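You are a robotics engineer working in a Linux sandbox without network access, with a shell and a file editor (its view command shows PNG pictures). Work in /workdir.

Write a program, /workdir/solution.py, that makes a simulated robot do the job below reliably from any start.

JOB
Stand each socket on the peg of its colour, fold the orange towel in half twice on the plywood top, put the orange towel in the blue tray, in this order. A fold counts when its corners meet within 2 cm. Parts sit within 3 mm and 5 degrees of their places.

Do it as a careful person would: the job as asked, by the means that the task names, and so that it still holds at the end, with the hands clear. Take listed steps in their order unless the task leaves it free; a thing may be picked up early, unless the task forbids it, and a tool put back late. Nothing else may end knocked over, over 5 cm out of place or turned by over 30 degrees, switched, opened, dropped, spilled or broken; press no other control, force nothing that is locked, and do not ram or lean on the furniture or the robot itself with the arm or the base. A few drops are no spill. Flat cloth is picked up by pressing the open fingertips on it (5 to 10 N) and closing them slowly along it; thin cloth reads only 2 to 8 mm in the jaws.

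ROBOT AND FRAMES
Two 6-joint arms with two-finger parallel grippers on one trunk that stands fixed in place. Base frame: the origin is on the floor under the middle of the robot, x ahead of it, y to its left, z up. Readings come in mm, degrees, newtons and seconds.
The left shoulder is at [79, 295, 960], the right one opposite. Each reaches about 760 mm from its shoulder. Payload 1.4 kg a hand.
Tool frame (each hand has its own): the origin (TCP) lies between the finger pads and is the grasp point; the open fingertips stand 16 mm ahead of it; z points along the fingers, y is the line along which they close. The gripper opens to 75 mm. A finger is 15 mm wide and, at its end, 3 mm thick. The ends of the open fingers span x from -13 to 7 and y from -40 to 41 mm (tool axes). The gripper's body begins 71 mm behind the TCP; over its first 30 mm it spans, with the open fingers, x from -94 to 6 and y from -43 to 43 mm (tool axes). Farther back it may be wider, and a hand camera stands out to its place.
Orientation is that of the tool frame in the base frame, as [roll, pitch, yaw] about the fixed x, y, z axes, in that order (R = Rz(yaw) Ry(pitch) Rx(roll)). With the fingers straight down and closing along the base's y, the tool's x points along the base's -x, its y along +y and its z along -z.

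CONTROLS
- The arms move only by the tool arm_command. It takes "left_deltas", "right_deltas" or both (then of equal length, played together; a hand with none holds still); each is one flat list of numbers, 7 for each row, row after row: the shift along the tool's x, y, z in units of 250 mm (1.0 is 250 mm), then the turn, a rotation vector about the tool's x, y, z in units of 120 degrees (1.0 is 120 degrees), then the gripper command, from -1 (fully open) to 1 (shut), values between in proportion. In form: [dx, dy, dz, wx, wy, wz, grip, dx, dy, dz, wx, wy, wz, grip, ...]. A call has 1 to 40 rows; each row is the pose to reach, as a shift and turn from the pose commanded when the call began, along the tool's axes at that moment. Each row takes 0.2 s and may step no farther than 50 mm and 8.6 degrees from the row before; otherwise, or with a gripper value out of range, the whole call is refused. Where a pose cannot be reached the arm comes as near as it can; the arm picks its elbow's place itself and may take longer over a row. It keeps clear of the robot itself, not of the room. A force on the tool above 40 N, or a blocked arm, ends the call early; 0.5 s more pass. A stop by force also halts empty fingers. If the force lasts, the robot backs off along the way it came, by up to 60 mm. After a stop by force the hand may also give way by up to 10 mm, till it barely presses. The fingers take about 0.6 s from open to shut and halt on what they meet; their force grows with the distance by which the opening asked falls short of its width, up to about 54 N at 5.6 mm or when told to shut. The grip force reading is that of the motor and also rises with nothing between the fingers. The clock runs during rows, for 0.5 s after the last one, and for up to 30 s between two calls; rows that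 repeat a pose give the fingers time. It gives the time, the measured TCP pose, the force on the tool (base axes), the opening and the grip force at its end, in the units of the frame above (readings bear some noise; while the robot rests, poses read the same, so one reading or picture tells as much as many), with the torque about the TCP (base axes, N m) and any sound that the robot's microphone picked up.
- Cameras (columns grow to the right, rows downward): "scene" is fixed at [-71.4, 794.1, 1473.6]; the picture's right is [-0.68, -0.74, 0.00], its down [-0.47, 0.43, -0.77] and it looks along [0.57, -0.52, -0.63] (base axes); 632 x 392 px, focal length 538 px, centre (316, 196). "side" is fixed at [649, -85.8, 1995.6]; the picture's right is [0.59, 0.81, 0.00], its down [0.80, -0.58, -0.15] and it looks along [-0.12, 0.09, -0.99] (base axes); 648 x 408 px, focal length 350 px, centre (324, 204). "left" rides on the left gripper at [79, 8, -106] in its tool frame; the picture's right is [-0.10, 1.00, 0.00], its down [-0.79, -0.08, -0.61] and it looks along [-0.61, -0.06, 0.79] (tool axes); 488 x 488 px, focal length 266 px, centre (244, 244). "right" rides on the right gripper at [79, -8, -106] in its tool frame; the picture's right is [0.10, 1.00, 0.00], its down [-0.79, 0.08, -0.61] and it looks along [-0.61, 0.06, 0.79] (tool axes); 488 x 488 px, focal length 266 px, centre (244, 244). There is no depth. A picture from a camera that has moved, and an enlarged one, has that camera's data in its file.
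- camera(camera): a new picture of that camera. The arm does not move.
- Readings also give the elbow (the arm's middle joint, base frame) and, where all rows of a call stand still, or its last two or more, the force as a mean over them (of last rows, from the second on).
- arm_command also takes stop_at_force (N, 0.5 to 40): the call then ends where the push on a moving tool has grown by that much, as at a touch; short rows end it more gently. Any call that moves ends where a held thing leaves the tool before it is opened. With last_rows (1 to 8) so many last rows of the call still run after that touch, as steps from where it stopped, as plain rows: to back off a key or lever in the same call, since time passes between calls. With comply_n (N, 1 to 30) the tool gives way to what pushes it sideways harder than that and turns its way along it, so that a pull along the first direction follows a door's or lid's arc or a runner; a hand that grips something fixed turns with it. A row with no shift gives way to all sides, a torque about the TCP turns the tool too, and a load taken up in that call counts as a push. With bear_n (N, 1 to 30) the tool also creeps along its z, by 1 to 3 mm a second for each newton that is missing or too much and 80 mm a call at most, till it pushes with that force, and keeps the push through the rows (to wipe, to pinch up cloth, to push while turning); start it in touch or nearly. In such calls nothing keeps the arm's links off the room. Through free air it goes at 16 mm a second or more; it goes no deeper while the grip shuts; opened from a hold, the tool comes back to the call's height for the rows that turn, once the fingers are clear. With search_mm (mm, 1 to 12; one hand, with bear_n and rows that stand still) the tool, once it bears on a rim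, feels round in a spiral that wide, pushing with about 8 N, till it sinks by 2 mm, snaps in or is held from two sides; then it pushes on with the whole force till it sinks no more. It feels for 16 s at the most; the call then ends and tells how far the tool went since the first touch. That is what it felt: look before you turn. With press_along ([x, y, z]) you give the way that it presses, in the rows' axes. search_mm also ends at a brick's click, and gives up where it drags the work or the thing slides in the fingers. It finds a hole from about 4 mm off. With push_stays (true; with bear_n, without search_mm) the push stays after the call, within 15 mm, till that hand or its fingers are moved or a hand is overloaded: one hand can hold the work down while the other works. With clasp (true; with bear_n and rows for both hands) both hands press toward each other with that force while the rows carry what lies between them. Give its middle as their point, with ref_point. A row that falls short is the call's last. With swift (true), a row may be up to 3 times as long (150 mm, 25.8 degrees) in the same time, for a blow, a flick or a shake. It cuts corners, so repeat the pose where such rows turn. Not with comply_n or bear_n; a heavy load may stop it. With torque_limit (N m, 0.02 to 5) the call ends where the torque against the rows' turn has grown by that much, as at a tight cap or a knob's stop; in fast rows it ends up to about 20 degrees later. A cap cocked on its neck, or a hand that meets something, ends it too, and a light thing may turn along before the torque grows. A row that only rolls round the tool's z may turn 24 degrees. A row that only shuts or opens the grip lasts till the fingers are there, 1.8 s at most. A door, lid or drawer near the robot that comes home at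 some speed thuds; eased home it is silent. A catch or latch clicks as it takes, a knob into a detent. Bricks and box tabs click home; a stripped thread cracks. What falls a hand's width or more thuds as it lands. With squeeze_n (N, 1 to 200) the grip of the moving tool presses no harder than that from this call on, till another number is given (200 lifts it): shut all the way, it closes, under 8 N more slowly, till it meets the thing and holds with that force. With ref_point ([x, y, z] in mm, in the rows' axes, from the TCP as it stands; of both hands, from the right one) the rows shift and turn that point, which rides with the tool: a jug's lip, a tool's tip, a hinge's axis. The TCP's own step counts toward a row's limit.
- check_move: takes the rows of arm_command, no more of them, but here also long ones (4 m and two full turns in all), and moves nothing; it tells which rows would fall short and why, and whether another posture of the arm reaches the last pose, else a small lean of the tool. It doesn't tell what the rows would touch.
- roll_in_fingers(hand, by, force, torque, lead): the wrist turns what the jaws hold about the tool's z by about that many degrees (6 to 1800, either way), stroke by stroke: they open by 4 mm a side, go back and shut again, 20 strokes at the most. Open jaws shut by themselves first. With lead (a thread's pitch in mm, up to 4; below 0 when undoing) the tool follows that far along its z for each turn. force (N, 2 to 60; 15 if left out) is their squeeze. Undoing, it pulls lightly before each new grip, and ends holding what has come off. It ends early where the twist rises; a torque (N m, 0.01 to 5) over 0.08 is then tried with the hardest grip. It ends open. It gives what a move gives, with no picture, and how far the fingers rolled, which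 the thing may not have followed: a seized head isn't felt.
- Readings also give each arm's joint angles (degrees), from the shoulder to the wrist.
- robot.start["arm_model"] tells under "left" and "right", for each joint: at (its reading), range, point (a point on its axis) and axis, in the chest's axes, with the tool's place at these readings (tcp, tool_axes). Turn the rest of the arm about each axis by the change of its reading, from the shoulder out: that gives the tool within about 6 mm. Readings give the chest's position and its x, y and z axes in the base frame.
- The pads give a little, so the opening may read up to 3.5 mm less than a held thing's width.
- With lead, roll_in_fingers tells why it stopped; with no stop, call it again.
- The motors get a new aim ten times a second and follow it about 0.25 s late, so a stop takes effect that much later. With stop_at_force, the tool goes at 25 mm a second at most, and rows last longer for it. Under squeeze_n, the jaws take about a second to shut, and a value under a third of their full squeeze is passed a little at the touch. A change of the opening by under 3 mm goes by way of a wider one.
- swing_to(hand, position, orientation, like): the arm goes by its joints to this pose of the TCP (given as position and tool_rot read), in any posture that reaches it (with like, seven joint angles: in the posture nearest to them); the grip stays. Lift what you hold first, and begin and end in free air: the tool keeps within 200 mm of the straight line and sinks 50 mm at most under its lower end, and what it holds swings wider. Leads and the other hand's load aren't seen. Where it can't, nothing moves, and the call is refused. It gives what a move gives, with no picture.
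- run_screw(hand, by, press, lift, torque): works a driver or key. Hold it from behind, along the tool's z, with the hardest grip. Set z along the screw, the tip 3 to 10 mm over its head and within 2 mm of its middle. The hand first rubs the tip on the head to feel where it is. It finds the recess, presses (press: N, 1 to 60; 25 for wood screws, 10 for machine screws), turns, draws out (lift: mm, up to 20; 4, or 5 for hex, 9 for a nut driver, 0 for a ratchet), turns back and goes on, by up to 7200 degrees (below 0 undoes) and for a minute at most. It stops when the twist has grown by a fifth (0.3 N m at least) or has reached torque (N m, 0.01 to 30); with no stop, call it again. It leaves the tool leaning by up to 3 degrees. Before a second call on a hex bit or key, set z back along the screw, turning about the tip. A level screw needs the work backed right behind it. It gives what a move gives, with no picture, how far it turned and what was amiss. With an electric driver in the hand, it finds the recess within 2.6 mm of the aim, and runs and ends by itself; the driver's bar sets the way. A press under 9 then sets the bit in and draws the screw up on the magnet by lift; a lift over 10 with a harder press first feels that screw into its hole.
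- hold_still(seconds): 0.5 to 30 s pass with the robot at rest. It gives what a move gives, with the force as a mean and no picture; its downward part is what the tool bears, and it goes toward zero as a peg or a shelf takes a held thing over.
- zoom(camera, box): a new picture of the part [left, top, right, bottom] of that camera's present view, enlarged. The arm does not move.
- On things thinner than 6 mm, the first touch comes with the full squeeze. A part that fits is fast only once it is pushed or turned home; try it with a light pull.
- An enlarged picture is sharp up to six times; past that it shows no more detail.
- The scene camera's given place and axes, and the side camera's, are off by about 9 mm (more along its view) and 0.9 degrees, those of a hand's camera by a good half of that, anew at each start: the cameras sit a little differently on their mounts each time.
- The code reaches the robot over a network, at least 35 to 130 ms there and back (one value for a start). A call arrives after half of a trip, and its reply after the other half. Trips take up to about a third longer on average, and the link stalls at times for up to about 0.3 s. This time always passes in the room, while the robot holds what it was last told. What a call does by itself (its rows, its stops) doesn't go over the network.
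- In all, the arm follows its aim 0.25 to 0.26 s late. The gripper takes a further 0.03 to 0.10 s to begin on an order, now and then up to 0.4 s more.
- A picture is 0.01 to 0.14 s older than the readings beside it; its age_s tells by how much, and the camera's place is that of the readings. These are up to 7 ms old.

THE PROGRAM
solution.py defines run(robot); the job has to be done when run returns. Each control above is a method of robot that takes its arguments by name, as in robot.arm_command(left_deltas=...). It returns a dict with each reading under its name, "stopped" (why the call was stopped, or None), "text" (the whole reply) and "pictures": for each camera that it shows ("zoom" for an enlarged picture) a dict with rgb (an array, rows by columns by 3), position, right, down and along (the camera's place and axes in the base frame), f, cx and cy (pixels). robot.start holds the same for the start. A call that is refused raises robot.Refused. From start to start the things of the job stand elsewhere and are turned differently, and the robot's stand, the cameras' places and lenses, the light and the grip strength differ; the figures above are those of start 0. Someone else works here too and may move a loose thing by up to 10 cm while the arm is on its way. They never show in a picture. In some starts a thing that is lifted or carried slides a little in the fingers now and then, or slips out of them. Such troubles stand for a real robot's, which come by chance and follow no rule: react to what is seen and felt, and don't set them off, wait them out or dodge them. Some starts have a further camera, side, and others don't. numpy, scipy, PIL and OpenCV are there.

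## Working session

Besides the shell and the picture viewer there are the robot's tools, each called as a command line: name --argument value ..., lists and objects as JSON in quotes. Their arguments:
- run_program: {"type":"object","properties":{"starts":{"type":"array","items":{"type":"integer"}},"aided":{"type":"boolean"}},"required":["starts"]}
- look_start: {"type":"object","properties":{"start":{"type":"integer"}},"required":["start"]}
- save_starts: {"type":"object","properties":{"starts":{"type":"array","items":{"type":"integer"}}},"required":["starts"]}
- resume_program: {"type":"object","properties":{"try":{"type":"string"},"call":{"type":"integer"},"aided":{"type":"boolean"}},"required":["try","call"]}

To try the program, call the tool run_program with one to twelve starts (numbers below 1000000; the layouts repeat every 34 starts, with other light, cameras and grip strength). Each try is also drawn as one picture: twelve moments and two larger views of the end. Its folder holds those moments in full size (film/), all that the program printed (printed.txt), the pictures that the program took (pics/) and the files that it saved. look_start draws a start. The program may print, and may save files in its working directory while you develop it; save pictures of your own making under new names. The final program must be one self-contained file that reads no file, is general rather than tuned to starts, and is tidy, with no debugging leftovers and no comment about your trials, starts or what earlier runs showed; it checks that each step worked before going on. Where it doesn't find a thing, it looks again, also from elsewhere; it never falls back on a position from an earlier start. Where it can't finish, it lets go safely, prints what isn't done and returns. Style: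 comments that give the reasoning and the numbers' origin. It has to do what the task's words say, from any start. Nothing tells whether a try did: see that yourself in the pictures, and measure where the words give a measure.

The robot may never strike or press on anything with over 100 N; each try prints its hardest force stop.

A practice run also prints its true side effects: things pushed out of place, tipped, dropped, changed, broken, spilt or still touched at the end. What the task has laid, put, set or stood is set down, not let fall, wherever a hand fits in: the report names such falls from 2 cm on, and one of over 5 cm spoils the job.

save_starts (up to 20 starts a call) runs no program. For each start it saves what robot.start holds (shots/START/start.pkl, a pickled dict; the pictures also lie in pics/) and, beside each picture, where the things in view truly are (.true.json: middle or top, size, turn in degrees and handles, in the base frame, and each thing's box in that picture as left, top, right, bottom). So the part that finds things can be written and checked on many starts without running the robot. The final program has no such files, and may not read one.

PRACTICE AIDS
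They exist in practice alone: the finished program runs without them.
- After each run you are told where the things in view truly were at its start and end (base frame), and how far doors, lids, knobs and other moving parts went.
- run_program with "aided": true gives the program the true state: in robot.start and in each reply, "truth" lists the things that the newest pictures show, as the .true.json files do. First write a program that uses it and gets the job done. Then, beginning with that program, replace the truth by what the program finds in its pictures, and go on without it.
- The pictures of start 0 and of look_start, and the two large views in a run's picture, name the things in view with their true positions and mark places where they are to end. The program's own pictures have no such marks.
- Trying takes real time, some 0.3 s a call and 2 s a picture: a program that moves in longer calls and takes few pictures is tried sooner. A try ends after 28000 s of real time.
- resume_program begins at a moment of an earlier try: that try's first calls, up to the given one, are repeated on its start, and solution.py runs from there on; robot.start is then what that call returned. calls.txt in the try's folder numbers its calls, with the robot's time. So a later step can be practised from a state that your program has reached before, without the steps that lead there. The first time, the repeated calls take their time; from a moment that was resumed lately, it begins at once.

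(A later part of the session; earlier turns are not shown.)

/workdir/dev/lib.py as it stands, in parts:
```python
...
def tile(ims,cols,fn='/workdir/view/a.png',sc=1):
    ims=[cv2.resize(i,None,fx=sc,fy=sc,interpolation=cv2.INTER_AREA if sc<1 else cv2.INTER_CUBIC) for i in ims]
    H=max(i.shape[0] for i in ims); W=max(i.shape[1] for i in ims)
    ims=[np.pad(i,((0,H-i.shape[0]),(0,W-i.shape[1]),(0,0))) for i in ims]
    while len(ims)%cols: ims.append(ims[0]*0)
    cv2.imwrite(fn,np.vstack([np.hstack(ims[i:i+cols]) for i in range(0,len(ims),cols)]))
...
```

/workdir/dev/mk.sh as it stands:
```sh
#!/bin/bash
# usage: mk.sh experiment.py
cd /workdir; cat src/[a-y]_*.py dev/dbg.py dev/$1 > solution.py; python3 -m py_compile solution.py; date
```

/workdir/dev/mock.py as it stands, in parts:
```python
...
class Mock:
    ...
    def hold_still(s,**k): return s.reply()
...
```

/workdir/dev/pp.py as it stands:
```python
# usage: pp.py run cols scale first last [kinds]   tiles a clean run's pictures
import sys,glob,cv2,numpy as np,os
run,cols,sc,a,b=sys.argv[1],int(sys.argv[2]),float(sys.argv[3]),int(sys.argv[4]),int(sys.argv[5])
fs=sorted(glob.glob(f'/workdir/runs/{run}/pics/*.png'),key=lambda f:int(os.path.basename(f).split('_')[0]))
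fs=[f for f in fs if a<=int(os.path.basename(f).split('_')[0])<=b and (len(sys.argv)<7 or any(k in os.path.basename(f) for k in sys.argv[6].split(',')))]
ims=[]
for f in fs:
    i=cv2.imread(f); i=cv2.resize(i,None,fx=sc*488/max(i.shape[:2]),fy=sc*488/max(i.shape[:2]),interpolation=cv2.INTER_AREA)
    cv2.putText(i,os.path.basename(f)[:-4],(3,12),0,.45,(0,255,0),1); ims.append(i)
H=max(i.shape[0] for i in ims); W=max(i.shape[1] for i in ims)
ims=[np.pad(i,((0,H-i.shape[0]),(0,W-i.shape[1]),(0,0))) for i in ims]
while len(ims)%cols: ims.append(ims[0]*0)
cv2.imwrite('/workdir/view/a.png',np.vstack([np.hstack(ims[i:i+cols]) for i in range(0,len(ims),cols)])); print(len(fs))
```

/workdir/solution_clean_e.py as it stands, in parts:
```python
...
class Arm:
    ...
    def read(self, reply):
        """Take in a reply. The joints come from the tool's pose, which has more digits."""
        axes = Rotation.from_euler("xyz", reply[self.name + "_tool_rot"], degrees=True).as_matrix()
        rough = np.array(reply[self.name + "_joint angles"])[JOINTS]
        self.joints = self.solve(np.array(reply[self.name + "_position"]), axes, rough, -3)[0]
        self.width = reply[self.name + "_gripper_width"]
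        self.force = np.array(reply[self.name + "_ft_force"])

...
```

run_program --starts '[333,334,335,336,337,338,339,340,341,342,343,344]'

```text
start 333: the program ran to its end; ended at 399 s after 260 calls; force stops 0; side effects: none; picture: runs/075_start333/film.png
truly, at the start (base frame, mm): orange banded socket middle [468.0, 282.0, 754.0], turned 112.0 degrees; purple banded socket middle [522.0, 275.0, 754.0], turned -173.0 degrees; yellow banded socket middle [429.0, 336.0, 754.0], turned -18.0 degrees; green banded socket middle [490.0, 374.0, 754.0], turned -42.0 degrees; blue banded socket middle [450.0, 111.0, 754.0], turned -122.0 degrees; red banded socket middle [495.0, 224.0, 754.0], turned -171.0 degrees; white banded socket middle [462.0, 170.0, 754.0], turned 84.0 degrees; orange towel middle [580.0, -85.0, 736.0], its own corners [[400.0, 79.0, 736.0], [445.0, -288.0, 736.0], [760.0, -250.0, 736.0], [714.0, 117.0, 736.0]], 99% lying open; plywood top top [630.0, -70.0, 735.0], turned -90.0 degrees; blue tray top [556.0, -473.0, 739.0], turned -73.0 degrees
truly, at the end (base frame, mm): orange banded socket middle [604.0, 379.0, 766.0], turned 78.0 degrees; purple banded socket middle [604.0, 344.0, 766.0], turned -171.0 degrees; yellow banded socket middle [605.0, 309.0, 766.0], turned -22.0 degrees; green banded socket middle [605.0, 272.0, 766.0], turned -55.0 degrees; blue banded socket middle [604.0, 234.0, 766.0], turned -108.0 degrees; red banded socket middle [604.0, 194.0, 766.0], turned -170.0 degrees; white banded socket middle [604.0, 152.0, 766.0], turned 88.0 degrees; orange towel middle [559.0, -483.0, 743.0], its own corners [[610.0, -377.0, 741.0], [606.0, -374.0, 742.0], [606.0, -377.0, 745.0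], [613.0, -381.0, 740.0]], 26% lying open; plywood top top [630.0, -70.0, 735.0], turned -90.0 degrees; blue tray top [556.0, -473.0, 739.0], turned -73.0 degrees; blue tray middle [556.0, -473.0, 750.0], turned -73.0 degrees
The job is done.

start 334: the program ran to its end; ended at 404 s after 257 calls; force stops 0; side effects: none; picture: runs/075_start334/film.png
truly, at the start (base frame, mm): orange banded socket middle [432.0, 196.0, 754.0], turned -112.0 degrees; purple banded socket middle [391.0, 138.0, 754.0], turned -68.0 degrees; yellow banded socket middle [402.0, 242.0, 754.0], turned 148.0 degrees; green banded socket middle [479.0, 302.0, 754.0], turned 87.0 degrees; blue banded socket middle [423.0, 310.0, 754.0], turned -104.0 degrees; red banded socket middle [444.0, 125.0, 754.0], turned -11.0 degrees; white banded socket middle [368.0, 352.0, 754.0], turned -45.0 degrees; orange towel middle [530.0, -135.0, 736.0], its own corners [[350.0, 29.0, 736.0], [394.0, -338.0, 736.0], [710.0, -300.0, 736.0], [664.0, 67.0, 736.0]], 99% lying open; plywood top top [580.0, -120.0, 735.0], turned -90.0 degrees; blue tray top [536.0, -493.0, 739.0], turned -83.0 degrees
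truly, at the end (base frame, mm): orange banded socket middle [554.0, 330.0, 766.0], turned -93.0 degrees; purple banded socket middle [554.0, 295.0, 766.0], turned -41.0 degrees; yellow banded socket middle [553.0, 259.0, 766.0], turned 153.0 degrees; green banded socket middle [554.0, 222.0, 766.0], turned 78.0 degrees; blue banded socket middle [554.0, 185.0, 766.0], turned -118.0 degrees; red banded socket middle [554.0, 145.0, 766.0], turned -1.0 degrees; white banded socket middle [554.0, 102.0, 766.0], turned -78.0 degrees; orange towel middle [535.0, -489.0, 743.0], its own corners [[599.0, -393.0, 741.0], [605.0, -391.0, 742.0], [604.0, -393.0, 746.0], [602.0, -397.0, 740.0]], 26% lying open; plywood top top [580.0, -120.0, 735.0], turned -90.0 degrees; blue tray top [536.0, -493.0, 739.0], turned -83.0 degrees; blue tray middle [536.0, -493.0, 750.0], turned -83.0 degrees
The job is done.

start 335: the program ran to its end; ended at 413 s after 301 calls; force stops 0; side effects: none; picture: runs/075_start335/film.png
truly, at the start (base frame, mm): orange banded socket middle [321.0, 479.0, 754.0], turned -12.0 degrees; purple banded socket middle [266.0, 457.0, 754.0], turned 174.0 degrees; yellow banded socket middle [284.0, 237.0, 754.0], turned -36.0 degrees; green banded socket middle [417.0, 496.0, 754.0], turned 84.0 degrees; blue banded socket middle [259.0, 366.0, 754.0], turned -110.0 degrees; red banded socket middle [343.0, 184.0, 754.0], turned 171.0 degrees; white banded socket middle [278.0, 180.0, 754.0], turned -150.0 degrees; orange towel middle [430.0, -35.0, 736.0], its own corners [[250.0, 129.0, 736.0], [295.0, -238.0, 736.0], [610.0, -200.0, 736.0], [564.0, 167.0, 736.0]], 99% lying open; plywood top top [480.0, -20.0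, 735.0], turned -90.0 degrees; blue tray top [504.0, -396.0, 739.0], turned -87.0 degrees; socket set leaflet middle [614.0, 394.0, 868.0], turned -91.0 degrees
truly, at the end (base frame, mm): orange banded socket middle [454.0, 430.0, 766.0], turned -22.0 degrees; purple banded socket middle [454.0, 395.0, 766.0], turned 130.0 degrees; yellow banded socket middle [454.0, 359.0, 766.0], turned -12.0 degrees; green banded socket middle [455.0, 322.0, 766.0], turned 58.0 degrees; blue banded socket middle [455.0, 284.0, 766.0], turned -151.0 degrees; red banded socket middle [454.0, 245.0, 766.0], turned -175.0 degrees; white banded socket middle [454.0, 202.0, 766.0], turned -134.0 degrees; orange towel middle [502.0, -389.0, 743.0], its own corners [[575.0, -299.0, 741.0], [574.0, -295.0, 742.0], [573.0, -296.0, 745.0], [578.0, -302.0, 740.0]], 25% lying open; plywood top top [480.0, -20.0, 735.0], turned -90.0 degrees; blue tray top [504.0, -396.0, 739.0], turned -87.0 degrees; blue tray middle [504.0, -396.0, 750.0], turned -87.0 degrees; socket set leaflet middle [614.0, 394.0, 868.0], turned -91.0 degrees
The job is done.

start 336: the program ran to its end; ended at 453 s after 297 calls; force stops 0; side effects: none; picture: runs/075_start336/film.png
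truly, at the start (base frame, mm): orange banded socket middle [518.0, 356.0, 754.0], turned 124.0 degrees; purple banded socket middle [478.0, 170.0, 754.0], turned -9.0 degrees; yellow banded socket middle [392.0, 391.0, 754.0], turned 153.0 degrees; green banded socket middle [468.0, 113.0, 754.0], turned 100.0 degrees; blue banded socket middle [544.0, 291.0, 754.0], turned -159.0 degrees; red banded socket middle [513.0, 500.0, 754.0], turned -94.0 degrees; white banded socket middle [475.0, 297.0, 754.0], turned -9.0 degrees; orange towel middle [580.0, -85.0, 736.0], its own corners [[400.0, 79.0, 736.0], [445.0, -288.0, 736.0], [760.0, -250.0, 736.0], [714.0, 118.0, 736.0]], 99% lying open; plywood top top [630.0, -70.0, 735.0], turned -90.0 degrees; blue tray top [672.0, -467.0, 739.0], turned -77.0 degrees
truly, at the end (base frame, mm): orange banded socket middle [603.0, 379.0, 766.0], turned 125.0 degrees; purple banded socket middle [603.0, 345.0, 766.0], turned 13.0 degrees; yellow banded socket middle [603.0, 309.0, 766.0], turned 138.0 degrees; green banded socket middle [604.0, 272.0, 766.0], turned 122.0 degrees; blue banded socket middle [604.0, 235.0, 766.0], turned -164.0 degrees; red banded socket middle [604.0, 195.0, 766.0], turned -124.0 degrees; white banded socket middle [604.0, 152.0, 766.0], turned -24.0 degrees; orange towel middle [654.0, -479.0, 743.0], its own corners [[725.0, -390.0, 741.0], [723.0, -381.0, 741.0], [722.0, -383.0, 747.0], [727.0, -392.0, 740.0]], 26% lying open; plywood top top [630.0, -70.0, 735.0], turned -90.0 degrees; blue tray top [672.0, -467.0, 739.0], turned -77.0 degrees
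The job is done.

start 337: the program ran to its end; ended at 409 s after 254 calls; force stops 0; side effects: none; picture: runs/075_start337/film.png
truly, at the start (base frame, mm): orange banded socket middle [445.0, 84.0, 754.0], turned -158.0 degrees; purple banded socket middle [404.0, 274.0, 754.0], turned -34.0 degrees; yellow banded socket middle [453.0, 198.0, 754.0], turned -175.0 degrees; green banded socket middle [453.0, 311.0, 754.0], turned 16.0 degrees; blue banded socket middle [352.0, 329.0, 754.0], turned -91.0 degrees; red banded socket middle [459.0, 262.0, 754.0], turned 76.0 degrees; white banded socket middle [375.0, 172.0, 754.0], turned 19.0 degrees; orange towel middle [530.0, -135.0, 736.0], its own corners [[350.0, 29.0, 736.0], [394.0, -338.0, 736.0], [710.0, -300.0, 736.0], [664.0, 67.0, 736.0]], 99% lying open; plywood top top [580.0, -120.0, 735.0], turned -90.0 degrees; blue tray top [500.0, -510.0, 739.0], turned -79.0 degrees
truly, at the end (base frame, mm): orange banded socket middle [554.0, 329.0, 766.0], turned -125.0 degrees; purple banded socket middle [555.0, 295.0, 766.0], turned -32.0 degrees; yellow banded socket middle [554.0, 259.0, 766.0], turned -165.0 degrees; green banded socket middle [554.0, 223.0, 766.0], turned -14.0 degrees; blue banded socket middle [554.0, 184.0, 766.0], turned -110.0 degrees; red banded socket middle [555.0, 145.0, 766.0], turned 69.0 degrees; white banded socket middle [555.0, 102.0, 766.0], turned 16.0 degrees; orange towel middle [501.0, -517.0, 743.0], its own corners [[556.0, -415.0, 741.0], [557.0, -411.0, 743.0], [558.0, -414.0, 746.0], [557.0, -417.0, 740.0]], 26% lying open; plywood top top [580.0, -120.0, 735.0], turned -90.0 degrees; blue tray top [500.0, -510.0, 739.0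], turned -79.0 degrees; blue tray middle [500.0, -510.0, 750.0], turned -79.0 degrees
The job is done.

start 338: the program ran to its end; ended at 439 s after 281 calls; force stops 0; side effects: none; picture: runs/075_start338/film.png
truly, at the start (base frame, mm): orange banded socket middle [349.0, 224.0, 754.0], turned 126.0 degrees; purple banded socket middle [421.0, 323.0, 754.0], turned -10.0 degrees; yellow banded socket middle [499.0, 488.0, 754.0], turned -129.0 degrees; green banded socket middle [334.0, 471.0, 754.0], turned 85.0 degrees; blue banded socket middle [437.0, 208.0, 754.0], turned -47.0 degrees; red banded socket middle [374.0, 378.0, 754.0], turned 50.0 degrees; white banded socket middle [373.0, 285.0, 754.0], turned -17.0 degrees; orange towel middle [480.0, -35.0, 736.0], its own corners [[300.0, 129.0, 736.0], [345.0, -238.0, 736.0], [660.0, -200.0, 736.0], [614.0, 167.0, 736.0]], 99% lying open; plywood top top [530.0, -20.0, 735.0], turned -90.0 degrees; blue tray top [577.0, -395.0, 739.0], turned -79.0 degrees; socket set leaflet middle [684.0, 385.0, 868.0], turned -90.0 degrees
truly, at the end (base frame, mm): orange banded socket middle [505.0, 430.0, 766.0], turned 159.0 degrees; purple banded socket middle [505.0, 395.0, 766.0], turned -2.0 degrees; yellow banded socket middle [504.0, 359.0, 766.0], turned -166.0 degrees; green banded socket middle [504.0, 323.0, 766.0], turned 32.0 degrees; blue banded socket middle [504.0, 284.0, 766.0], turned -37.0 degrees; red banded socket middle [504.0, 245.0, 766.0], turned 15.0 degrees; white banded socket middle [504.0, 202.0, 766.0], turned -26.0 degrees; orange towel middle [567.0, -401.0, 743.0], its own corners [[631.0, -304.0, 741.0], [633.0, -302.0, 742.0], [631.0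, -304.0, 745.0], [636.0, -309.0, 740.0]], 26% lying open; plywood top top [530.0, -20.0, 735.0], turned -90.0 degrees; blue tray top [577.0, -395.0, 739.0], turned -79.0 degrees; blue tray middle [577.0, -395.0, 750.0], turned -79.0 degrees; socket set leaflet middle [684.0, 385.0, 868.0], turned -90.0 degrees
Setback: the green socket has slipped from the fingers.
Setback: the red socket has slipped from the fingers.
The job is done.

start 339: the program ran to its end; ended at 410 s after 252 calls; force stops 0; side effects: none; picture: runs/075_start339/film.png
truly, at the start (base frame, mm): orange banded socket middle [352.0, 437.0, 754.0], turned -166.0 degrees; purple banded socket middle [416.0, 259.0, 754.0], turned -177.0 degrees; yellow banded socket middle [390.0, 311.0, 754.0], turned 178.0 degrees; green banded socket middle [456.0, 426.0, 754.0], turned 55.0 degrees; blue banded socket middle [364.0, 218.0, 754.0], turned -103.0 degrees; red banded socket middle [541.0, 609.0, 754.0], turned 51.0 degrees; white banded socket middle [372.0, 371.0, 754.0], turned 24.0 degrees; orange towel middle [530.0, 15.0, 736.0], its own corners [[350.0, 179.0, 736.0], [395.0, -188.0, 736.0], [710.0, -150.0, 736.0], [664.0, 217.0, 736.0]], 99% lying open; plywood top top [580.0, 30.0, 735.0], turned -90.0 degrees; blue tray top [506.0, -380.0, 739.0], turned -88.0 degrees
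truly, at the end (base frame, mm): orange banded socket middle [554.0, 479.0, 766.0], turned -171.0 degrees; purple banded socket middle [555.0, 445.0, 766.0], turned -154.0 degrees; yellow banded socket middle [555.0, 408.0, 766.0], turned -171.0 degrees; green banded socket middle [555.0, 373.0, 766.0], turned 46.0 degrees; blue banded socket middle [554.0, 334.0, 766.0], turned -79.0 degrees; red banded socket middle [554.0, 295.0, 766.0], turned 26.0 degrees; white banded socket middle [554.0, 253.0, 766.0], turned 5.0 degrees; orange towel middle [489.0, -380.0, 743.0], its own corners [[562.0, -292.0, 741.0], [569.0, -291.0, 742.0], [568.0, -291.0, 744.0], [564.0, -295.0, 740.0]], 26% lying open; plywood top top [580.0, 30.0, 735.0], turned -90.0 degrees; blue tray top [506.0, -380.0, 739.0], turned -88.0 degrees; blue tray middle [506.0, -380.0, 750.0], turned -88.0 degrees
The job is done.

start 340: the program ran to its end; ended at 396 s after 249 calls; force stops 0; side effects: none; picture: runs/075_start340/film.png
truly, at the start (base frame, mm): orange banded socket middle [354.0, 391.0, 754.0], turned 40.0 degrees; purple banded socket middle [463.0, 305.0, 754.0], turned -70.0 degrees; yellow banded socket middle [406.0, 165.0, 754.0], turned 175.0 degrees; green banded socket middle [435.0, 350.0, 754.0], turned -17.0 degrees; blue banded socket middle [372.0, 215.0, 754.0], turned 150.0 degrees; red banded socket middle [399.0, 481.0, 754.0], turned -172.0 degrees; white banded socket middle [436.0, 412.0, 754.0], turned -25.0 degrees; orange towel middle [530.0, -35.0, 736.0], its own corners [[350.0, 129.0, 736.0], [395.0, -238.0, 736.0], [710.0, -200.0, 736.0], [664.0, 167.0, 736.0]], 99% lying open; plywood top top [580.0, -20.0, 735.0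], turned -90.0 degrees; blue tray top [621.0, -439.0, 739.0], turned -87.0 degrees
truly, at the end (base frame, mm): orange banded socket middle [554.0, 429.0, 766.0], turned 38.0 degrees; purple banded socket middle [554.0, 395.0, 766.0], turned -61.0 degrees; yellow banded socket middle [554.0, 359.0, 766.0], turned -156.0 degrees; green banded socket middle [554.0, 322.0, 766.0], turned -22.0 degrees; blue banded socket middle [554.0, 283.0, 766.0], turned 164.0 degrees; red banded socket middle [554.0, 245.0, 766.0], turned 158.0 degrees; white banded socket middle [554.0, 202.0, 766.0], turned -53.0 degrees; orange towel middle [607.0, -445.0, 743.0], its own corners [[681.0, -355.0, 741.0], [685.0, -356.0, 743.0], [684.0, -358.0, 744.0], [687.0, -361.0, 740.0]], 26% lying open; plywood top top [580.0, -20.0, 735.0], turned -90.0 degrees; blue tray top [621.0, -439.0, 739.0], turned -87.0 degrees; blue tray middle [621.0, -439.0, 750.0], turned -87.0 degrees; socket set leaflet middle [705.0, 391.0, 868.0], turned -89.0 degrees
The job is done.

start 341: the program ran to its end; ended at 539 s after 344 calls; force stops 0; side effects: none; picture: runs/075_start341/film.png
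truly, at the start (base frame, mm): orange banded socket middle [438.0, 337.0, 754.0], turned -89.0 degrees; purple banded socket middle [406.0, 266.0, 754.0], turned 160.0 degrees; yellow banded socket middle [514.0, 394.0, 754.0], turned -169.0 degrees; green banded socket middle [535.0, 225.0, 754.0], turned -122.0 degrees; blue banded socket middle [474.0, 550.0, 754.0], turned 178.0 degrees; red banded socket middle [522.0, 310.0, 754.0], turned -94.0 degrees; white banded socket middle [530.0, 502.0, 754.0], turned -23.0 degrees; orange towel middle [580.0, 15.0, 736.0], its own corners [[400.0, 179.0, 736.0], [445.0, -188.0, 736.0], [760.0, -150.0, 736.0], [714.0, 217.0, 736.0]], 99% lying open; plywood top top [630.0, 30.0, 735.0], turned -90.0 degrees; blue tray top [576.0, -365.0, 739.0], turned -92.0 degrees
truly, at the end (base frame, mm): orange banded socket middle [604.0, 479.0, 766.0], turned -75.0 degrees; purple banded socket middle [604.0, 444.0, 766.0], turned -110.0 degrees; yellow banded socket middle [604.0, 408.0, 766.0], turned -169.0 degrees; green banded socket middle [605.0, 372.0, 766.0], turned -106.0 degrees; blue banded socket middle [604.0, 334.0, 766.0], turned 151.0 degrees; red banded socket middle [604.0, 295.0, 766.0], turned -96.0 degrees; white banded socket middle [604.0, 252.0, 766.0], turned -40.0 degrees; orange towel middle [573.0, -367.0, 743.0], its own corners [[653.0, -291.0, 741.0], [664.0, -284.0, 740.0], [663.0, -287.0, 742.0], [656.0, -293.0, 740.0]], 26% lying open; plywood top top [630.0, 30.0, 735.0], turned -90.0 degrees; blue tray top [576.0, -365.0, 739.0], turned -92.0 degrees; blue tray middle [576.0, -365.0, 750.0], turned -92.0 degrees
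Setback: the purple socket has slipped from the fingers.
Setback: the white socket has slipped from the fingers.
Setback: the purple socket lies on its side.
Setback: the purple socket lies on its side.
Setback: the white socket lies on its side.
The job is done.

start 342: the program ran to its end; ended at 401 s after 241 calls; force stops 0; side effects: none; picture: runs/075_start342/film.png
truly, at the start (base frame, mm): orange banded socket middle [388.0, 375.0, 754.0], turned 93.0 degrees; purple banded socket middle [527.0, 425.0, 754.0], turned -3.0 degrees; yellow banded socket middle [383.0, 291.0, 754.0], turned -177.0 degrees; green banded socket middle [458.0, 490.0, 754.0], turned 8.0 degrees; blue banded socket middle [427.0, 203.0, 754.0], turned -83.0 degrees; red banded socket middle [462.0, 424.0, 754.0], turned -93.0 degrees; white banded socket middle [469.0, 318.0, 754.0], turned -150.0 degrees; orange towel middle [563.0, 11.0, 736.0], its own corners [[383.0, 175.0, 736.0], [428.0, -192.0, 736.0], [744.0, -154.0, 736.0], [697.0, 214.0, 736.0]], 99% lying open; plywood top top [630.0, 30.0, 735.0], turned -90.0 degrees; blue tray top [523.0, -377.0, 739.0], turned -92.0 degrees
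truly, at the end (base frame, mm): orange banded socket middle [604.0, 480.0, 766.0], turned 98.0 degrees; purple banded socket middle [604.0, 444.0, 766.0], turned -3.0 degrees; yellow banded socket middle [604.0, 408.0, 766.0], turned -166.0 degrees; green banded socket middle [605.0, 372.0, 766.0], turned -10.0 degrees; blue banded socket middle [604.0, 334.0, 766.0], turned -66.0 degrees; red banded socket middle [605.0, 295.0, 766.0], turned -111.0 degrees; white banded socket middle [603.0, 252.0, 766.0], turned -156.0 degrees; orange towel middle [511.0, -385.0, 744.0], its own corners [[588.0, -318.0, 742.0], [600.0, -296.0, 740.0], [597.0, -295.0, 742.0], [587.0, -304.0, 740.0]], 26% lying open; plywood top top [630.0, 30.0, 735.0], turned -90.0 degrees; blue tray top [523.0, -377.0, 739.0], turned -92.0 degrees; blue tray middle [523.0, -377.0, 750.0], turned -92.0 degrees
The job is done.

start 343: the program ran to its end; ended at 494 s after 331 calls; force stops 0; side effects: none; picture: runs/075_start343/film.png
truly, at the start (base frame, mm): orange banded socket middle [325.0, 280.0, 754.0], turned -61.0 degrees; purple banded socket middle [420.0, 410.0, 754.0], turned 162.0 degrees; yellow banded socket middle [353.0, 348.0, 754.0], turned -1.0 degrees; green banded socket middle [430.0, 209.0, 754.0], turned -9.0 degrees; blue banded socket middle [347.0, 504.0, 754.0], turned 27.0 degrees; red banded socket middle [337.0, 167.0, 754.0], turned -95.0 degrees; white banded socket middle [443.0, 497.0, 754.0], turned 82.0 degrees; orange towel middle [480.0, -35.0, 736.0], its own corners [[300.0, 129.0, 736.0], [345.0, -238.0, 736.0], [660.0, -200.0, 736.0], [614.0, 167.0, 736.0]], 99% lying open; plywood top top [530.0, -20.0, 735.0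], turned -90.0 degrees; blue tray top [501.0, -416.0, 739.0], turned -107.0 degrees
truly, at the end (base frame, mm): orange banded socket middle [504.0, 429.0, 766.0], turned -40.0 degrees; purple banded socket middle [503.0, 394.0, 766.0], turned 157.0 degrees; yellow banded socket middle [503.0, 359.0, 766.0], turned -10.0 degrees; green banded socket middle [504.0, 322.0, 766.0], turned -21.0 degrees; blue banded socket middle [504.0, 284.0, 766.0], turned -6.0 degrees; red banded socket middle [504.0, 243.0, 766.0], turned -144.0 degrees; white banded socket middle [504.0, 202.0, 766.0], turned 39.0 degrees; orange towel middle [493.0, -415.0, 743.0], its own corners [[590.0, -348.0, 741.0], [589.0, -345.0, 742.0], [588.0, -346.0, 745.0], [591.0, -353.0, 740.0]], 26% lying open; plywood top top [530.0, -20.0, 735.0], turned -90.0 degrees; blue tray top [501.0, -416.0, 739.0], turned -107.0 degrees; blue tray middle [501.0, -416.0, 750.0], turned -107.0 degrees; socket set leaflet middle [684.0, 385.0, 868.0], turned -90.0 degrees
Setback: the yellow socket has slipped from the fingers.
Setback: the red socket has slipped from the fingers.
Setback: the red socket lies on its side.
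Setback: the red socket lies on its side.
The job is done.

start 344: the program ran to its end; ended at 406 s after 249 calls; force stops 0; side effects: none; picture: runs/075_start344/film.png
truly, at the start (base frame, mm): orange banded socket middle [489.0, 423.0, 754.0], turned -162.0 degrees; purple banded socket middle [463.0, 214.0, 754.0], turned -61.0 degrees; yellow banded socket middle [515.0, 231.0, 754.0], turned 33.0 degrees; green banded socket middle [427.0, 420.0, 754.0], turned -121.0 degrees; blue banded socket middle [504.0, 359.0, 754.0], turned 17.0 degrees; red banded socket middle [505.0, 489.0, 754.0], turned 119.0 degrees; white banded socket middle [417.0, 343.0, 754.0], turned 33.0 degrees; orange towel middle [580.0, 15.0, 736.0], its own corners [[400.0, 179.0, 736.0], [445.0, -188.0, 736.0], [760.0, -150.0, 736.0], [714.0, 217.0, 736.0]], 99% lying open; plywood top top [630.0, 30.0, 735.0], turned -90.0 degrees; blue tray top [571.0, -385.0, 739.0], turned -104.0 degrees
truly, at the end (base frame, mm): orange banded socket middle [604.0, 479.0, 766.0], turned -160.0 degrees; purple banded socket middle [605.0, 445.0, 766.0], turned -33.0 degrees; yellow banded socket middle [605.0, 409.0, 766.0], turned 52.0 degrees; green banded socket middle [604.0, 372.0, 766.0], turned -135.0 degrees; blue banded socket middle [604.0, 334.0, 766.0], turned 11.0 degrees; red banded socket middle [604.0, 295.0, 766.0], turned 97.0 degrees; white banded socket middle [605.0, 252.0, 766.0], turned 23.0 degrees; orange towel middle [553.0, -385.0, 743.0], its own corners [[652.0, -327.0, 741.0], [655.0, -322.0, 742.0], [653.0, -323.0, 745.0], [653.0, -330.0, 740.0]], 26% lying open; plywood top top [630.0, 30.0, 735.0], turned -90.0 degrees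; blue tray top [571.0, -385.0, 739.0], turned -104.0 degrees; blue tray middle [571.0, -385.0, 750.0], turned -104.0 degrees
The job is done.
```

```bash
cd /workdir && python - <<'E'
import glob,os
fs=sorted(int(os.path.basename(f).split('_')[0]) for f in glob.glob('/workdir/runs/075_start342/pics/*right.png'))
print(fs)
os.system(f'python dev/pp.py 075_start342 5 .6 {fs[8]} 9999 right,left')
E
```

```text
19
[0, 174, 177, 179, 181, 183, 185, 188, 190, 192, 201, 214, 222, 224, 233, 235, 242, 246, 248, 250, 267, 270, 272, 274, 275]
```

View /workdir/view/a.png

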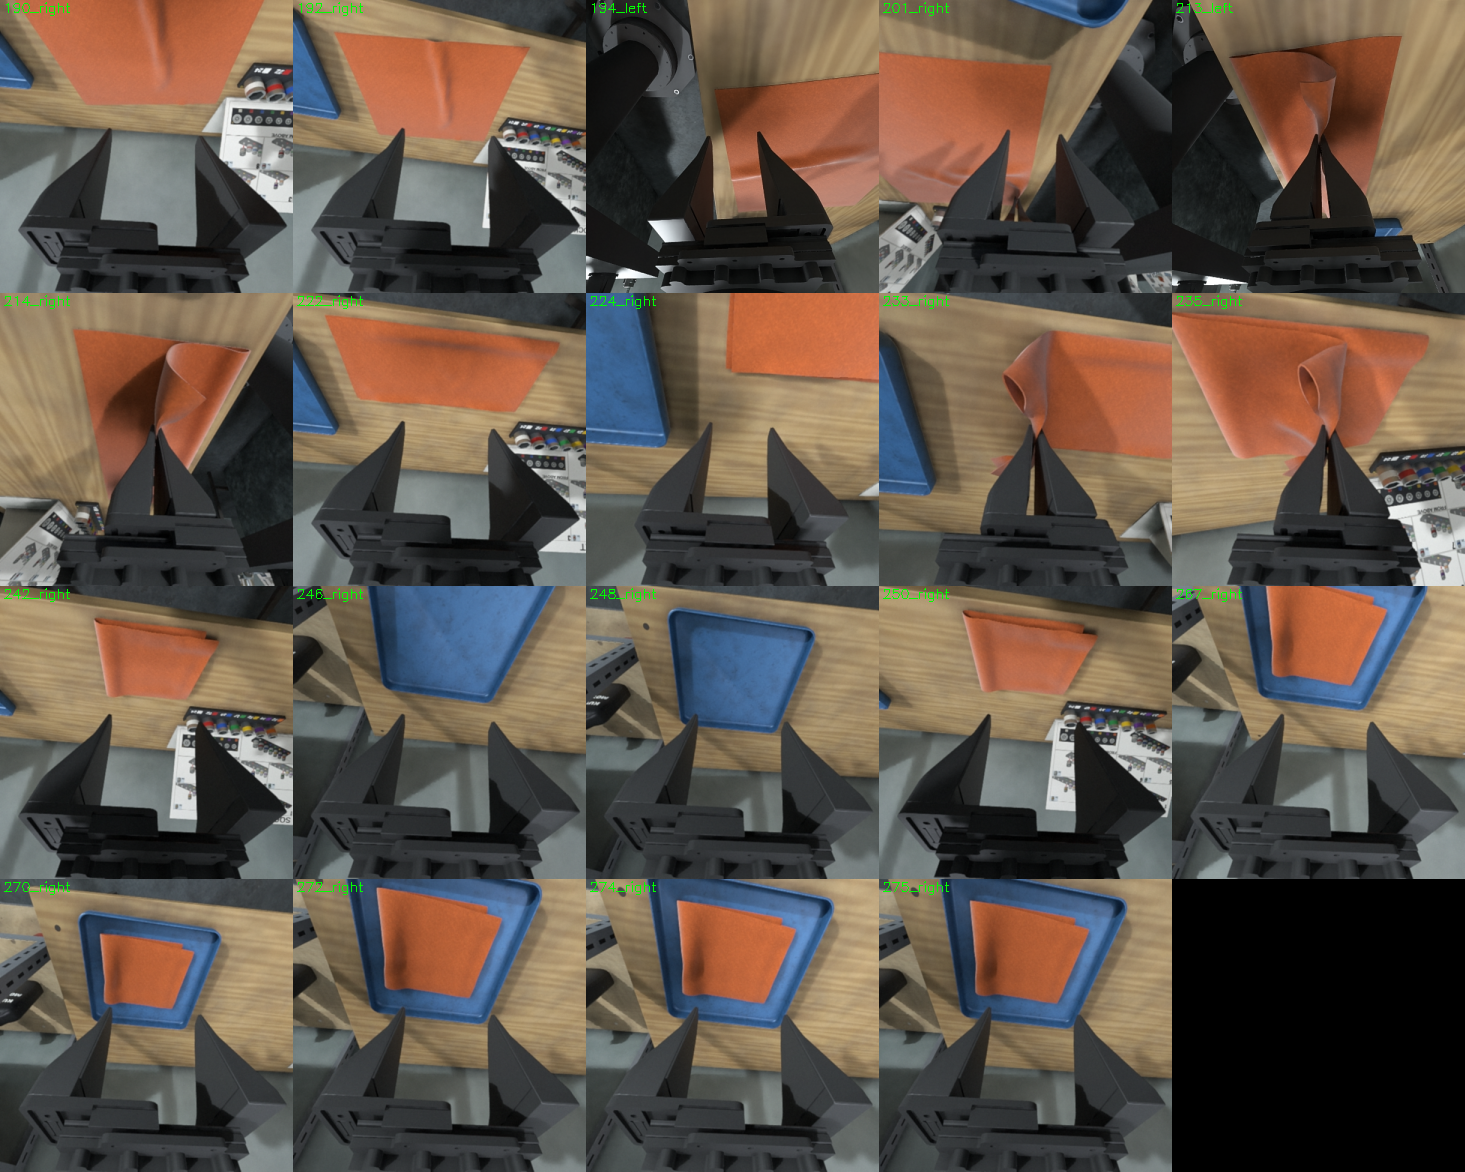

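```bash
cd /workdir && python - <<'E'
exec(open('/workdir/dev/lib.py').read())
d='runs/075_start342/pics/'
def crop(n,x,y,w=240,h=170): 
    i=cv2.imread(d+n+'.png')[y:y+h,x:x+w].astype(float); return np.clip((i-i.mean())*1.6+i.mean(),0,255).astype(np.uint8)
tile([crop('194_left',120,100),crop('213_left',120,40),crop('214_right',200,40),crop('222_right',240,50),crop('222_right',30,30),crop('235_right',220,120)],3,sc=2)
E
sed -n 170,200p runs/075_start342/calls.txt | tr '\n' ';'; ls runs/075_start342/film
```

```text
170 248.2 s arm_command;171 249.4 s arm_command;172 257.8 s arm_command;173 257.9 s camera;174 259.5 s arm_command;175 261.0 s arm_command;176 262.4 s arm_command;177 263.8 s arm_command;178 265.0 s arm_command;179 268.6 s arm_command;180 269.8 s arm_command;181 273.1 s arm_command;182 276.3 s arm_command;183 276.4 s camera;184 276.5 s camera;185 279.3 s arm_command;186 280.7 s arm_command;187 283.0 s arm_command;188 285.2 s arm_command;189 290.0 s arm_command;190 294.0 s arm_command;191 294.1 s camera;192 297.1 s arm_command;193 297.2 s camera;194 300.2 s arm_command;195 301.6 s arm_command;196 303.0 s arm_command;197 304.2 s arm_command;198 310.2 s arm_command;199 312.0 s arm_command;200 314.0 s arm_command;00_0s.png
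01_19s.png
02_38s.png
03_65s.png
04_95s.png
05_123s.png
06_147s.png
07_184s.png
08_232s.png
09_294s.png
10_334s.png
11_401s.png
```

View /workdir/view/a.png

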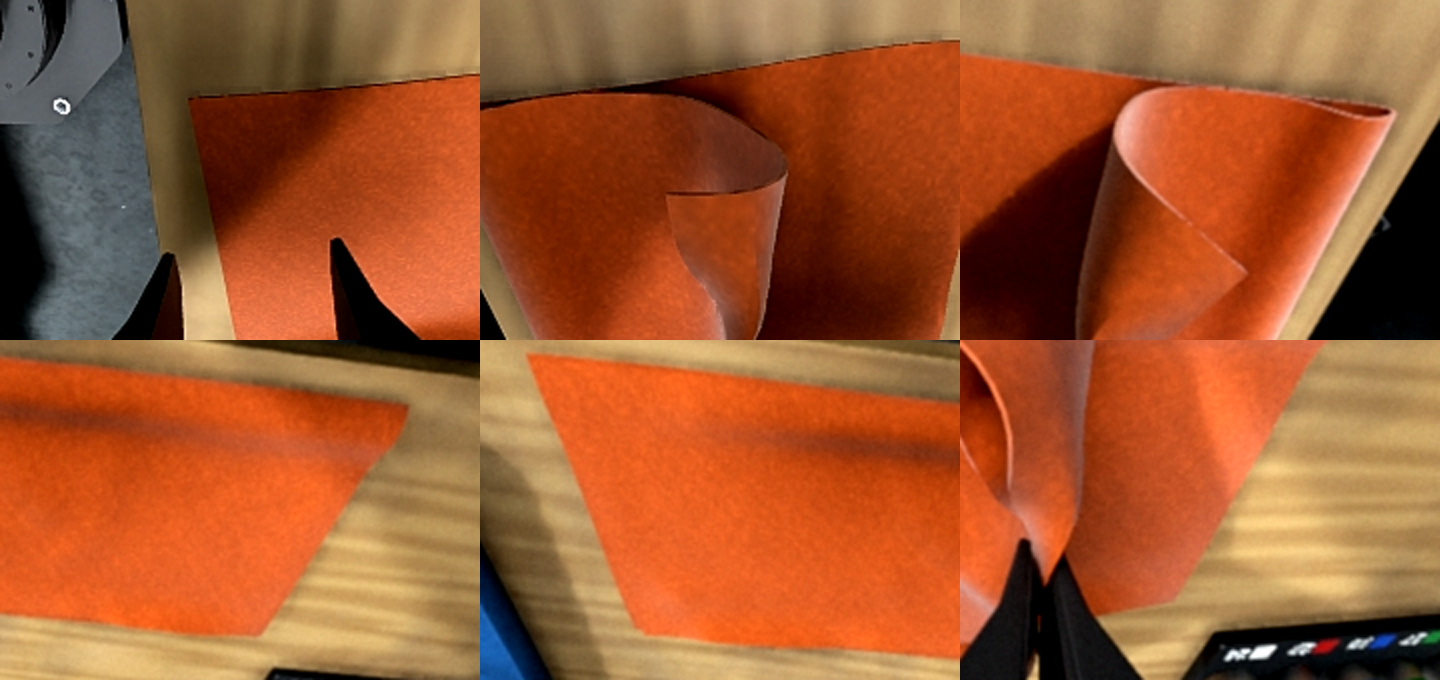

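```bash
cd /workdir && sed -n 200,241p runs/075_start342/calls.txt | awk '{printf "%s:%s:%s ", $1,$2,substr($4,1,2)}'; cat > solution.py <<'E'
def run(robot):
    for t in robot.hold_still(seconds=.5).get('truth') or robot.start['truth']:
        if 'towel' in t['name']: print(t)
E
cat dev/g2.sh; cat dev/zz.sh; cat dev/mkres.py
```

```text
200:314.0:ar 201:314.1:ca 202:317.8:ar 203:317.9:ca 204:320.7:ar 205:321.9:ar 206:323.6:ar 207:325.7:ar 208:327.9:ar 209:328.1:ca 210:334.4:ar 211:334.4:ca 212:338.3:ar 213:338.4:ca 214:339.4:ar 215:339.5:ca 216:345.0:ar 217:345.1:ca 218:349.5:ar 219:350.9:ar 220:352.3:ar 221:353.7:ar 222:354.9:ar 223:357.3:ar 224:370.6:ar 225:371.6:ar 226:375.8:ar 227:382.3:ar 228:385.1:ar 229:386.3:ar 230:388.7:ar 231:391.1:ar 232:391.2:ca 233:392.2:ar 234:392.4:ca 235:394.2:ar 236:394.3:ca 237:395.5:ar 238:395.6:ca 239:395.7:ca 240:396.7:ar 241:400.7:ar #!/bin/bash
cd /workdir; for d in runs/$1*; do echo "$(basename $d) $(head -1 $d/out.txt | grep -o "lay.*") | $(grep -h 'GAP fold2' $d/out.txt | cut -d' ' -f4- | sed 's/\[ *[0-9]\{3\}.*\] //') | W $(sed -n '/GAP fold2/,$p' $d/out.txt | grep ' pinch ' | awk '{printf "%s ",$4}') | $(grep -h 'GAP end' $d/out.txt | tail -1| cut -d' ' -f4-| sed 's/\[ [0-9]\{3\}.*\] //') $(grep -hE 'Setback|Stopped|done|limit' $d/out.txt | tr '\n' ' ')"; done | sed 's/  */ /g'
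#!/bin/bash
# zz.sh body.py "VAR dict"
cd /workdir; python dev/mkres.py $1 042_start293 042_start298 029_start245 025_start229; echo "VAR=dict($2)" >> dev/_res.py; bash dev/mk.sh _res.py >/dev/null
# embeds the calibration of earlier tries, for resumed experiments: mkres.py body.py run...
import sys,pickle,base64,numpy as np
S=[]
for d in sys.argv[2:]:
    start,L=pickle.load(open(f'/workdir/runs/{d}/log.pkl','rb'))
    for p in start['pictures'].values(): p['rgb']=p['rgb'].shape
    S.append((start,{l['arm']:l['errors'] for l in L if l['arm']})); del L
open('/workdir/dev/_res.py','w').write(f'''
import base64
STATES=pickle.loads(base64.b64decode({base64.b64encode(pickle.dumps(S))!r}))
def resume(robot):
    now=robot.start; f=np.array(robot.camera(camera='scene')['pictures']['scene']['position'])
    start,errors=min(STATES,key=lambda s:length(s[0]['pictures']['scene']['position']-f))
    for p in start['pictures'].values(): p['rgb']=np.zeros(p['rgb'],np.uint8)
    s=spy(robot); s.start=start; s.note(start); rig=Rig(s); r=s.hold_still(seconds=.5)
    for a in rig.arms:
        a.set_errors(errors[a.name]); a.read(r); a.aim=a.joints.copy(); a.grip=1. if a.width<15 else grip_for(a.width)
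    return rig
'''+open('/workdir/dev/'+sys.argv[1]).read())
```

resume_program --try "075_start342" --call 191 --aided true

```text
start 342: the program ran to its end; ended at 295 s after 1 calls; force stops 0; side effects: none; picture: runs/076_start342/film.png
truly, at the start (base frame, mm): orange banded socket middle [388.0, 375.0, 754.0], turned 93.0 degrees; purple banded socket middle [527.0, 425.0, 754.0], turned -3.0 degrees; yellow banded socket middle [383.0, 291.0, 754.0], turned -177.0 degrees; green banded socket middle [458.0, 490.0, 754.0], turned 8.0 degrees; blue banded socket middle [427.0, 203.0, 754.0], turned -83.0 degrees; red banded socket middle [462.0, 424.0, 754.0], turned -93.0 degrees; white banded socket middle [469.0, 318.0, 754.0], turned -150.0 degrees; orange towel middle [563.0, 11.0, 736.0], its own corners [[383.0, 175.0, 736.0], [428.0, -192.0, 736.0], [744.0, -154.0, 736.0], [697.0, 214.0, 736.0]], 99% lying open; plywood top top [630.0, 30.0, 735.0], turned -90.0 degrees; blue tray top [523.0, -377.0, 739.0], turned -92.0 degrees
truly, at the end (base frame, mm): orange banded socket middle [604.0, 480.0, 766.0], turned 98.0 degrees; purple banded socket middle [604.0, 444.0, 766.0], turned -3.0 degrees; yellow banded socket middle [604.0, 408.0, 766.0], turned -166.0 degrees; green banded socket middle [605.0, 372.0, 766.0], turned -10.0 degrees; blue banded socket middle [604.0, 334.0, 766.0], turned -66.0 degrees; red banded socket middle [605.0, 295.0, 766.0], turned -111.0 degrees; white banded socket middle [603.0, 252.0, 766.0], turned -156.0 degrees; orange towel middle [462.0, 19.0, 737.0], its own corners [[534.0, 206.0, 738.0], [542.0, -162.0, 740.0], [540.0, -169.0, 736.0], [537.0, 205.0, 736.0]], 52%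 lying open; plywood top top [630.0, 30.0, 735.0], turned -90.0 degrees; blue tray top [523.0, -377.0, 739.0], turned -92.0 degrees
{'name': 'orange towel', 'centre': [462.0, 19.0, 737.0], 'corners': [[540.0, -169.0, 736.0], [537.0, 205.0, 736.0], [379.0, 205.0, 736.0], [383.0, -171.0, 736.0]], 'top_z': 748.0, 'own_corners': [[534.0, 206.0, 738.0], [542.0, -162.0, 740.0], [540.0, -169.0, 736.0], [537.0, 205.0, 736.0]], 'lies_open': 0.52}
```

resume_program --try "075_start342" --call 209 --aided true

```text
start 342: the program ran to its end; ended at 329 s after 1 calls; force stops 0; side effects: none; picture: runs/077_start342/film.png
truly, at the start (base frame, mm): orange banded socket middle [388.0, 375.0, 754.0], turned 93.0 degrees; purple banded socket middle [527.0, 425.0, 754.0], turned -3.0 degrees; yellow banded socket middle [383.0, 291.0, 754.0], turned -177.0 degrees; green banded socket middle [458.0, 490.0, 754.0], turned 8.0 degrees; blue banded socket middle [427.0, 203.0, 754.0], turned -83.0 degrees; red banded socket middle [462.0, 424.0, 754.0], turned -93.0 degrees; white banded socket middle [469.0, 318.0, 754.0], turned -150.0 degrees; orange towel middle [563.0, 11.0, 736.0], its own corners [[383.0, 175.0, 736.0], [428.0, -192.0, 736.0], [744.0, -154.0, 736.0], [697.0, 214.0, 736.0]], 99% lying open; plywood top top [630.0, 30.0, 735.0], turned -90.0 degrees; blue tray top [523.0, -377.0, 739.0], turned -92.0 degrees
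truly, at the end (base frame, mm): orange banded socket middle [604.0, 480.0, 766.0], turned 98.0 degrees; purple banded socket middle [604.0, 444.0, 766.0], turned -3.0 degrees; yellow banded socket middle [604.0, 408.0, 766.0], turned -166.0 degrees; green banded socket middle [605.0, 372.0, 766.0], turned -10.0 degrees; blue banded socket middle [604.0, 334.0, 766.0], turned -66.0 degrees; red banded socket middle [605.0, 295.0, 766.0], turned -111.0 degrees; white banded socket middle [603.0, 252.0, 766.0], turned -156.0 degrees; orange towel middle [461.0, 115.0, 739.0], its own corners [[532.0, 196.0, 737.0], [540.0, 214.0, 736.0], [538.0, 212.0, 739.0], [535.0, 194.0, 736.0]], 28% lying open; plywood top top [630.0, 30.0, 735.0], turned -90.0 degrees; blue tray top [523.0, -377.0, 739.0], turned -92.0 degrees
{'name': 'orange towel', 'centre': [461.0, 115.0, 739.0], 'corners': [[537.0, 23.0, 736.0], [540.0, 214.0, 736.0], [384.0, 216.0, 745.0], [378.0, 21.0, 736.0]], 'top_z': 754.0, 'own_corners': [[532.0, 196.0, 737.0], [540.0, 214.0, 736.0], [538.0, 212.0, 739.0], [535.0, 194.0, 736.0]], 'lies_open': 0.28}
```

resume_program --try "075_start342" --call 198

```text
start 342: the program crashed; ended at 311 s after 1 calls; force stops 0; side effects: shop towel is still touched; picture: runs/078_start342/film.png
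truly, at the start (base frame, mm): orange banded socket middle [388.0, 375.0, 754.0], turned 93.0 degrees; purple banded socket middle [527.0, 425.0, 754.0], turned -3.0 degrees; yellow banded socket middle [383.0, 291.0, 754.0], turned -177.0 degrees; green banded socket middle [458.0, 490.0, 754.0], turned 8.0 degrees; blue banded socket middle [427.0, 203.0, 754.0], turned -83.0 degrees; red banded socket middle [462.0, 424.0, 754.0], turned -93.0 degrees; white banded socket middle [469.0, 318.0, 754.0], turned -150.0 degrees; orange towel middle [563.0, 11.0, 736.0], its own corners [[383.0, 175.0, 736.0], [428.0, -192.0, 736.0], [744.0, -154.0, 736.0], [697.0, 214.0, 736.0]], 99% lying open; plywood top top [630.0, 30.0, 735.0], turned -90.0 degrees; blue tray top [523.0, -377.0, 739.0], turned -92.0 degrees
truly, at the end (base frame, mm): orange banded socket middle [604.0, 480.0, 766.0], turned 98.0 degrees; purple banded socket middle [604.0, 444.0, 766.0], turned -3.0 degrees; yellow banded socket middle [604.0, 408.0, 766.0], turned -166.0 degrees; green banded socket middle [605.0, 372.0, 766.0], turned -10.0 degrees; blue banded socket middle [604.0, 334.0, 766.0], turned -66.0 degrees; red banded socket middle [605.0, 295.0, 766.0], turned -111.0 degrees; white banded socket middle [603.0, 252.0, 766.0], turned -156.0 degrees; orange towel middle [460.0, 7.0, 737.0], its own corners [[533.0, 194.0, 737.0], [529.0, -178.0, 740.0], [529.0, -182.0, 736.0], [536.0, 193.0, 736.0]], 49% lying open; plywood top top [630.0, 30.0, 735.0], turned -90.0 degrees; blue tray middle [523.0, -377.0, 750.0], turned -92.0 degrees
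Traceback (most recent call last):
  File "solution.py", line 2, in run
    for t in robot.hold_still(seconds=.5).get('truth') or robot.start['truth']:
                                                          ~~~~~~~~~~~^^^^^^^^^
KeyError: 'truth'
```

resume_program --try "075_start342" --call 203 --aided true

```text
start 342: the program ran to its end; ended at 319 s after 1 calls; force stops 0; side effects: shop towel is still touched; picture: runs/079_start342/film.png
truly, at the start (base frame, mm): orange banded socket middle [388.0, 375.0, 754.0], turned 93.0 degrees; purple banded socket middle [527.0, 425.0, 754.0], turned -3.0 degrees; yellow banded socket middle [383.0, 291.0, 754.0], turned -177.0 degrees; green banded socket middle [458.0, 490.0, 754.0], turned 8.0 degrees; blue banded socket middle [427.0, 203.0, 754.0], turned -83.0 degrees; red banded socket middle [462.0, 424.0, 754.0], turned -93.0 degrees; white banded socket middle [469.0, 318.0, 754.0], turned -150.0 degrees; orange towel middle [563.0, 11.0, 736.0], its own corners [[383.0, 175.0, 736.0], [428.0, -192.0, 736.0], [744.0, -154.0, 736.0], [697.0, 214.0, 736.0]], 99% lying open; plywood top top [630.0, 30.0, 735.0], turned -90.0 degrees; blue tray top [523.0, -377.0, 739.0], turned -92.0 degrees
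truly, at the end (base frame, mm): orange banded socket middle [604.0, 480.0, 766.0], turned 98.0 degrees; purple banded socket middle [604.0, 444.0, 766.0], turned -3.0 degrees; yellow banded socket middle [604.0, 408.0, 766.0], turned -166.0 degrees; green banded socket middle [605.0, 372.0, 766.0], turned -10.0 degrees; blue banded socket middle [604.0, 334.0, 766.0], turned -66.0 degrees; red banded socket middle [605.0, 295.0, 766.0], turned -111.0 degrees; white banded socket middle [603.0, 252.0, 766.0], turned -156.0 degrees; orange towel middle [459.0, 81.0, 748.0], its own corners [[533.0, 194.0, 737.0], [511.0, 57.0, 792.0], [507.0, 60.0, 776.0], [536.0, 193.0, 736.0]], 28% lying open; plywood top top [630.0, 30.0, 735.0], turned -90.0 degrees
{'name': 'orange towel', 'centre': [459.0, 81.0, 748.0], 'corners': [[538.0, -9.0, 737.0], [536.0, 193.0, 736.0], [378.0, 194.0, 736.0], [379.0, -9.0, 741.0]], 'top_z': 810.0, 'own_corners': [[533.0, 194.0, 737.0], [510.0, 57.0, 791.0], [507.0, 60.0, 776.0], [536.0, 193.0, 736.0]], 'lies_open': 0.28}
```

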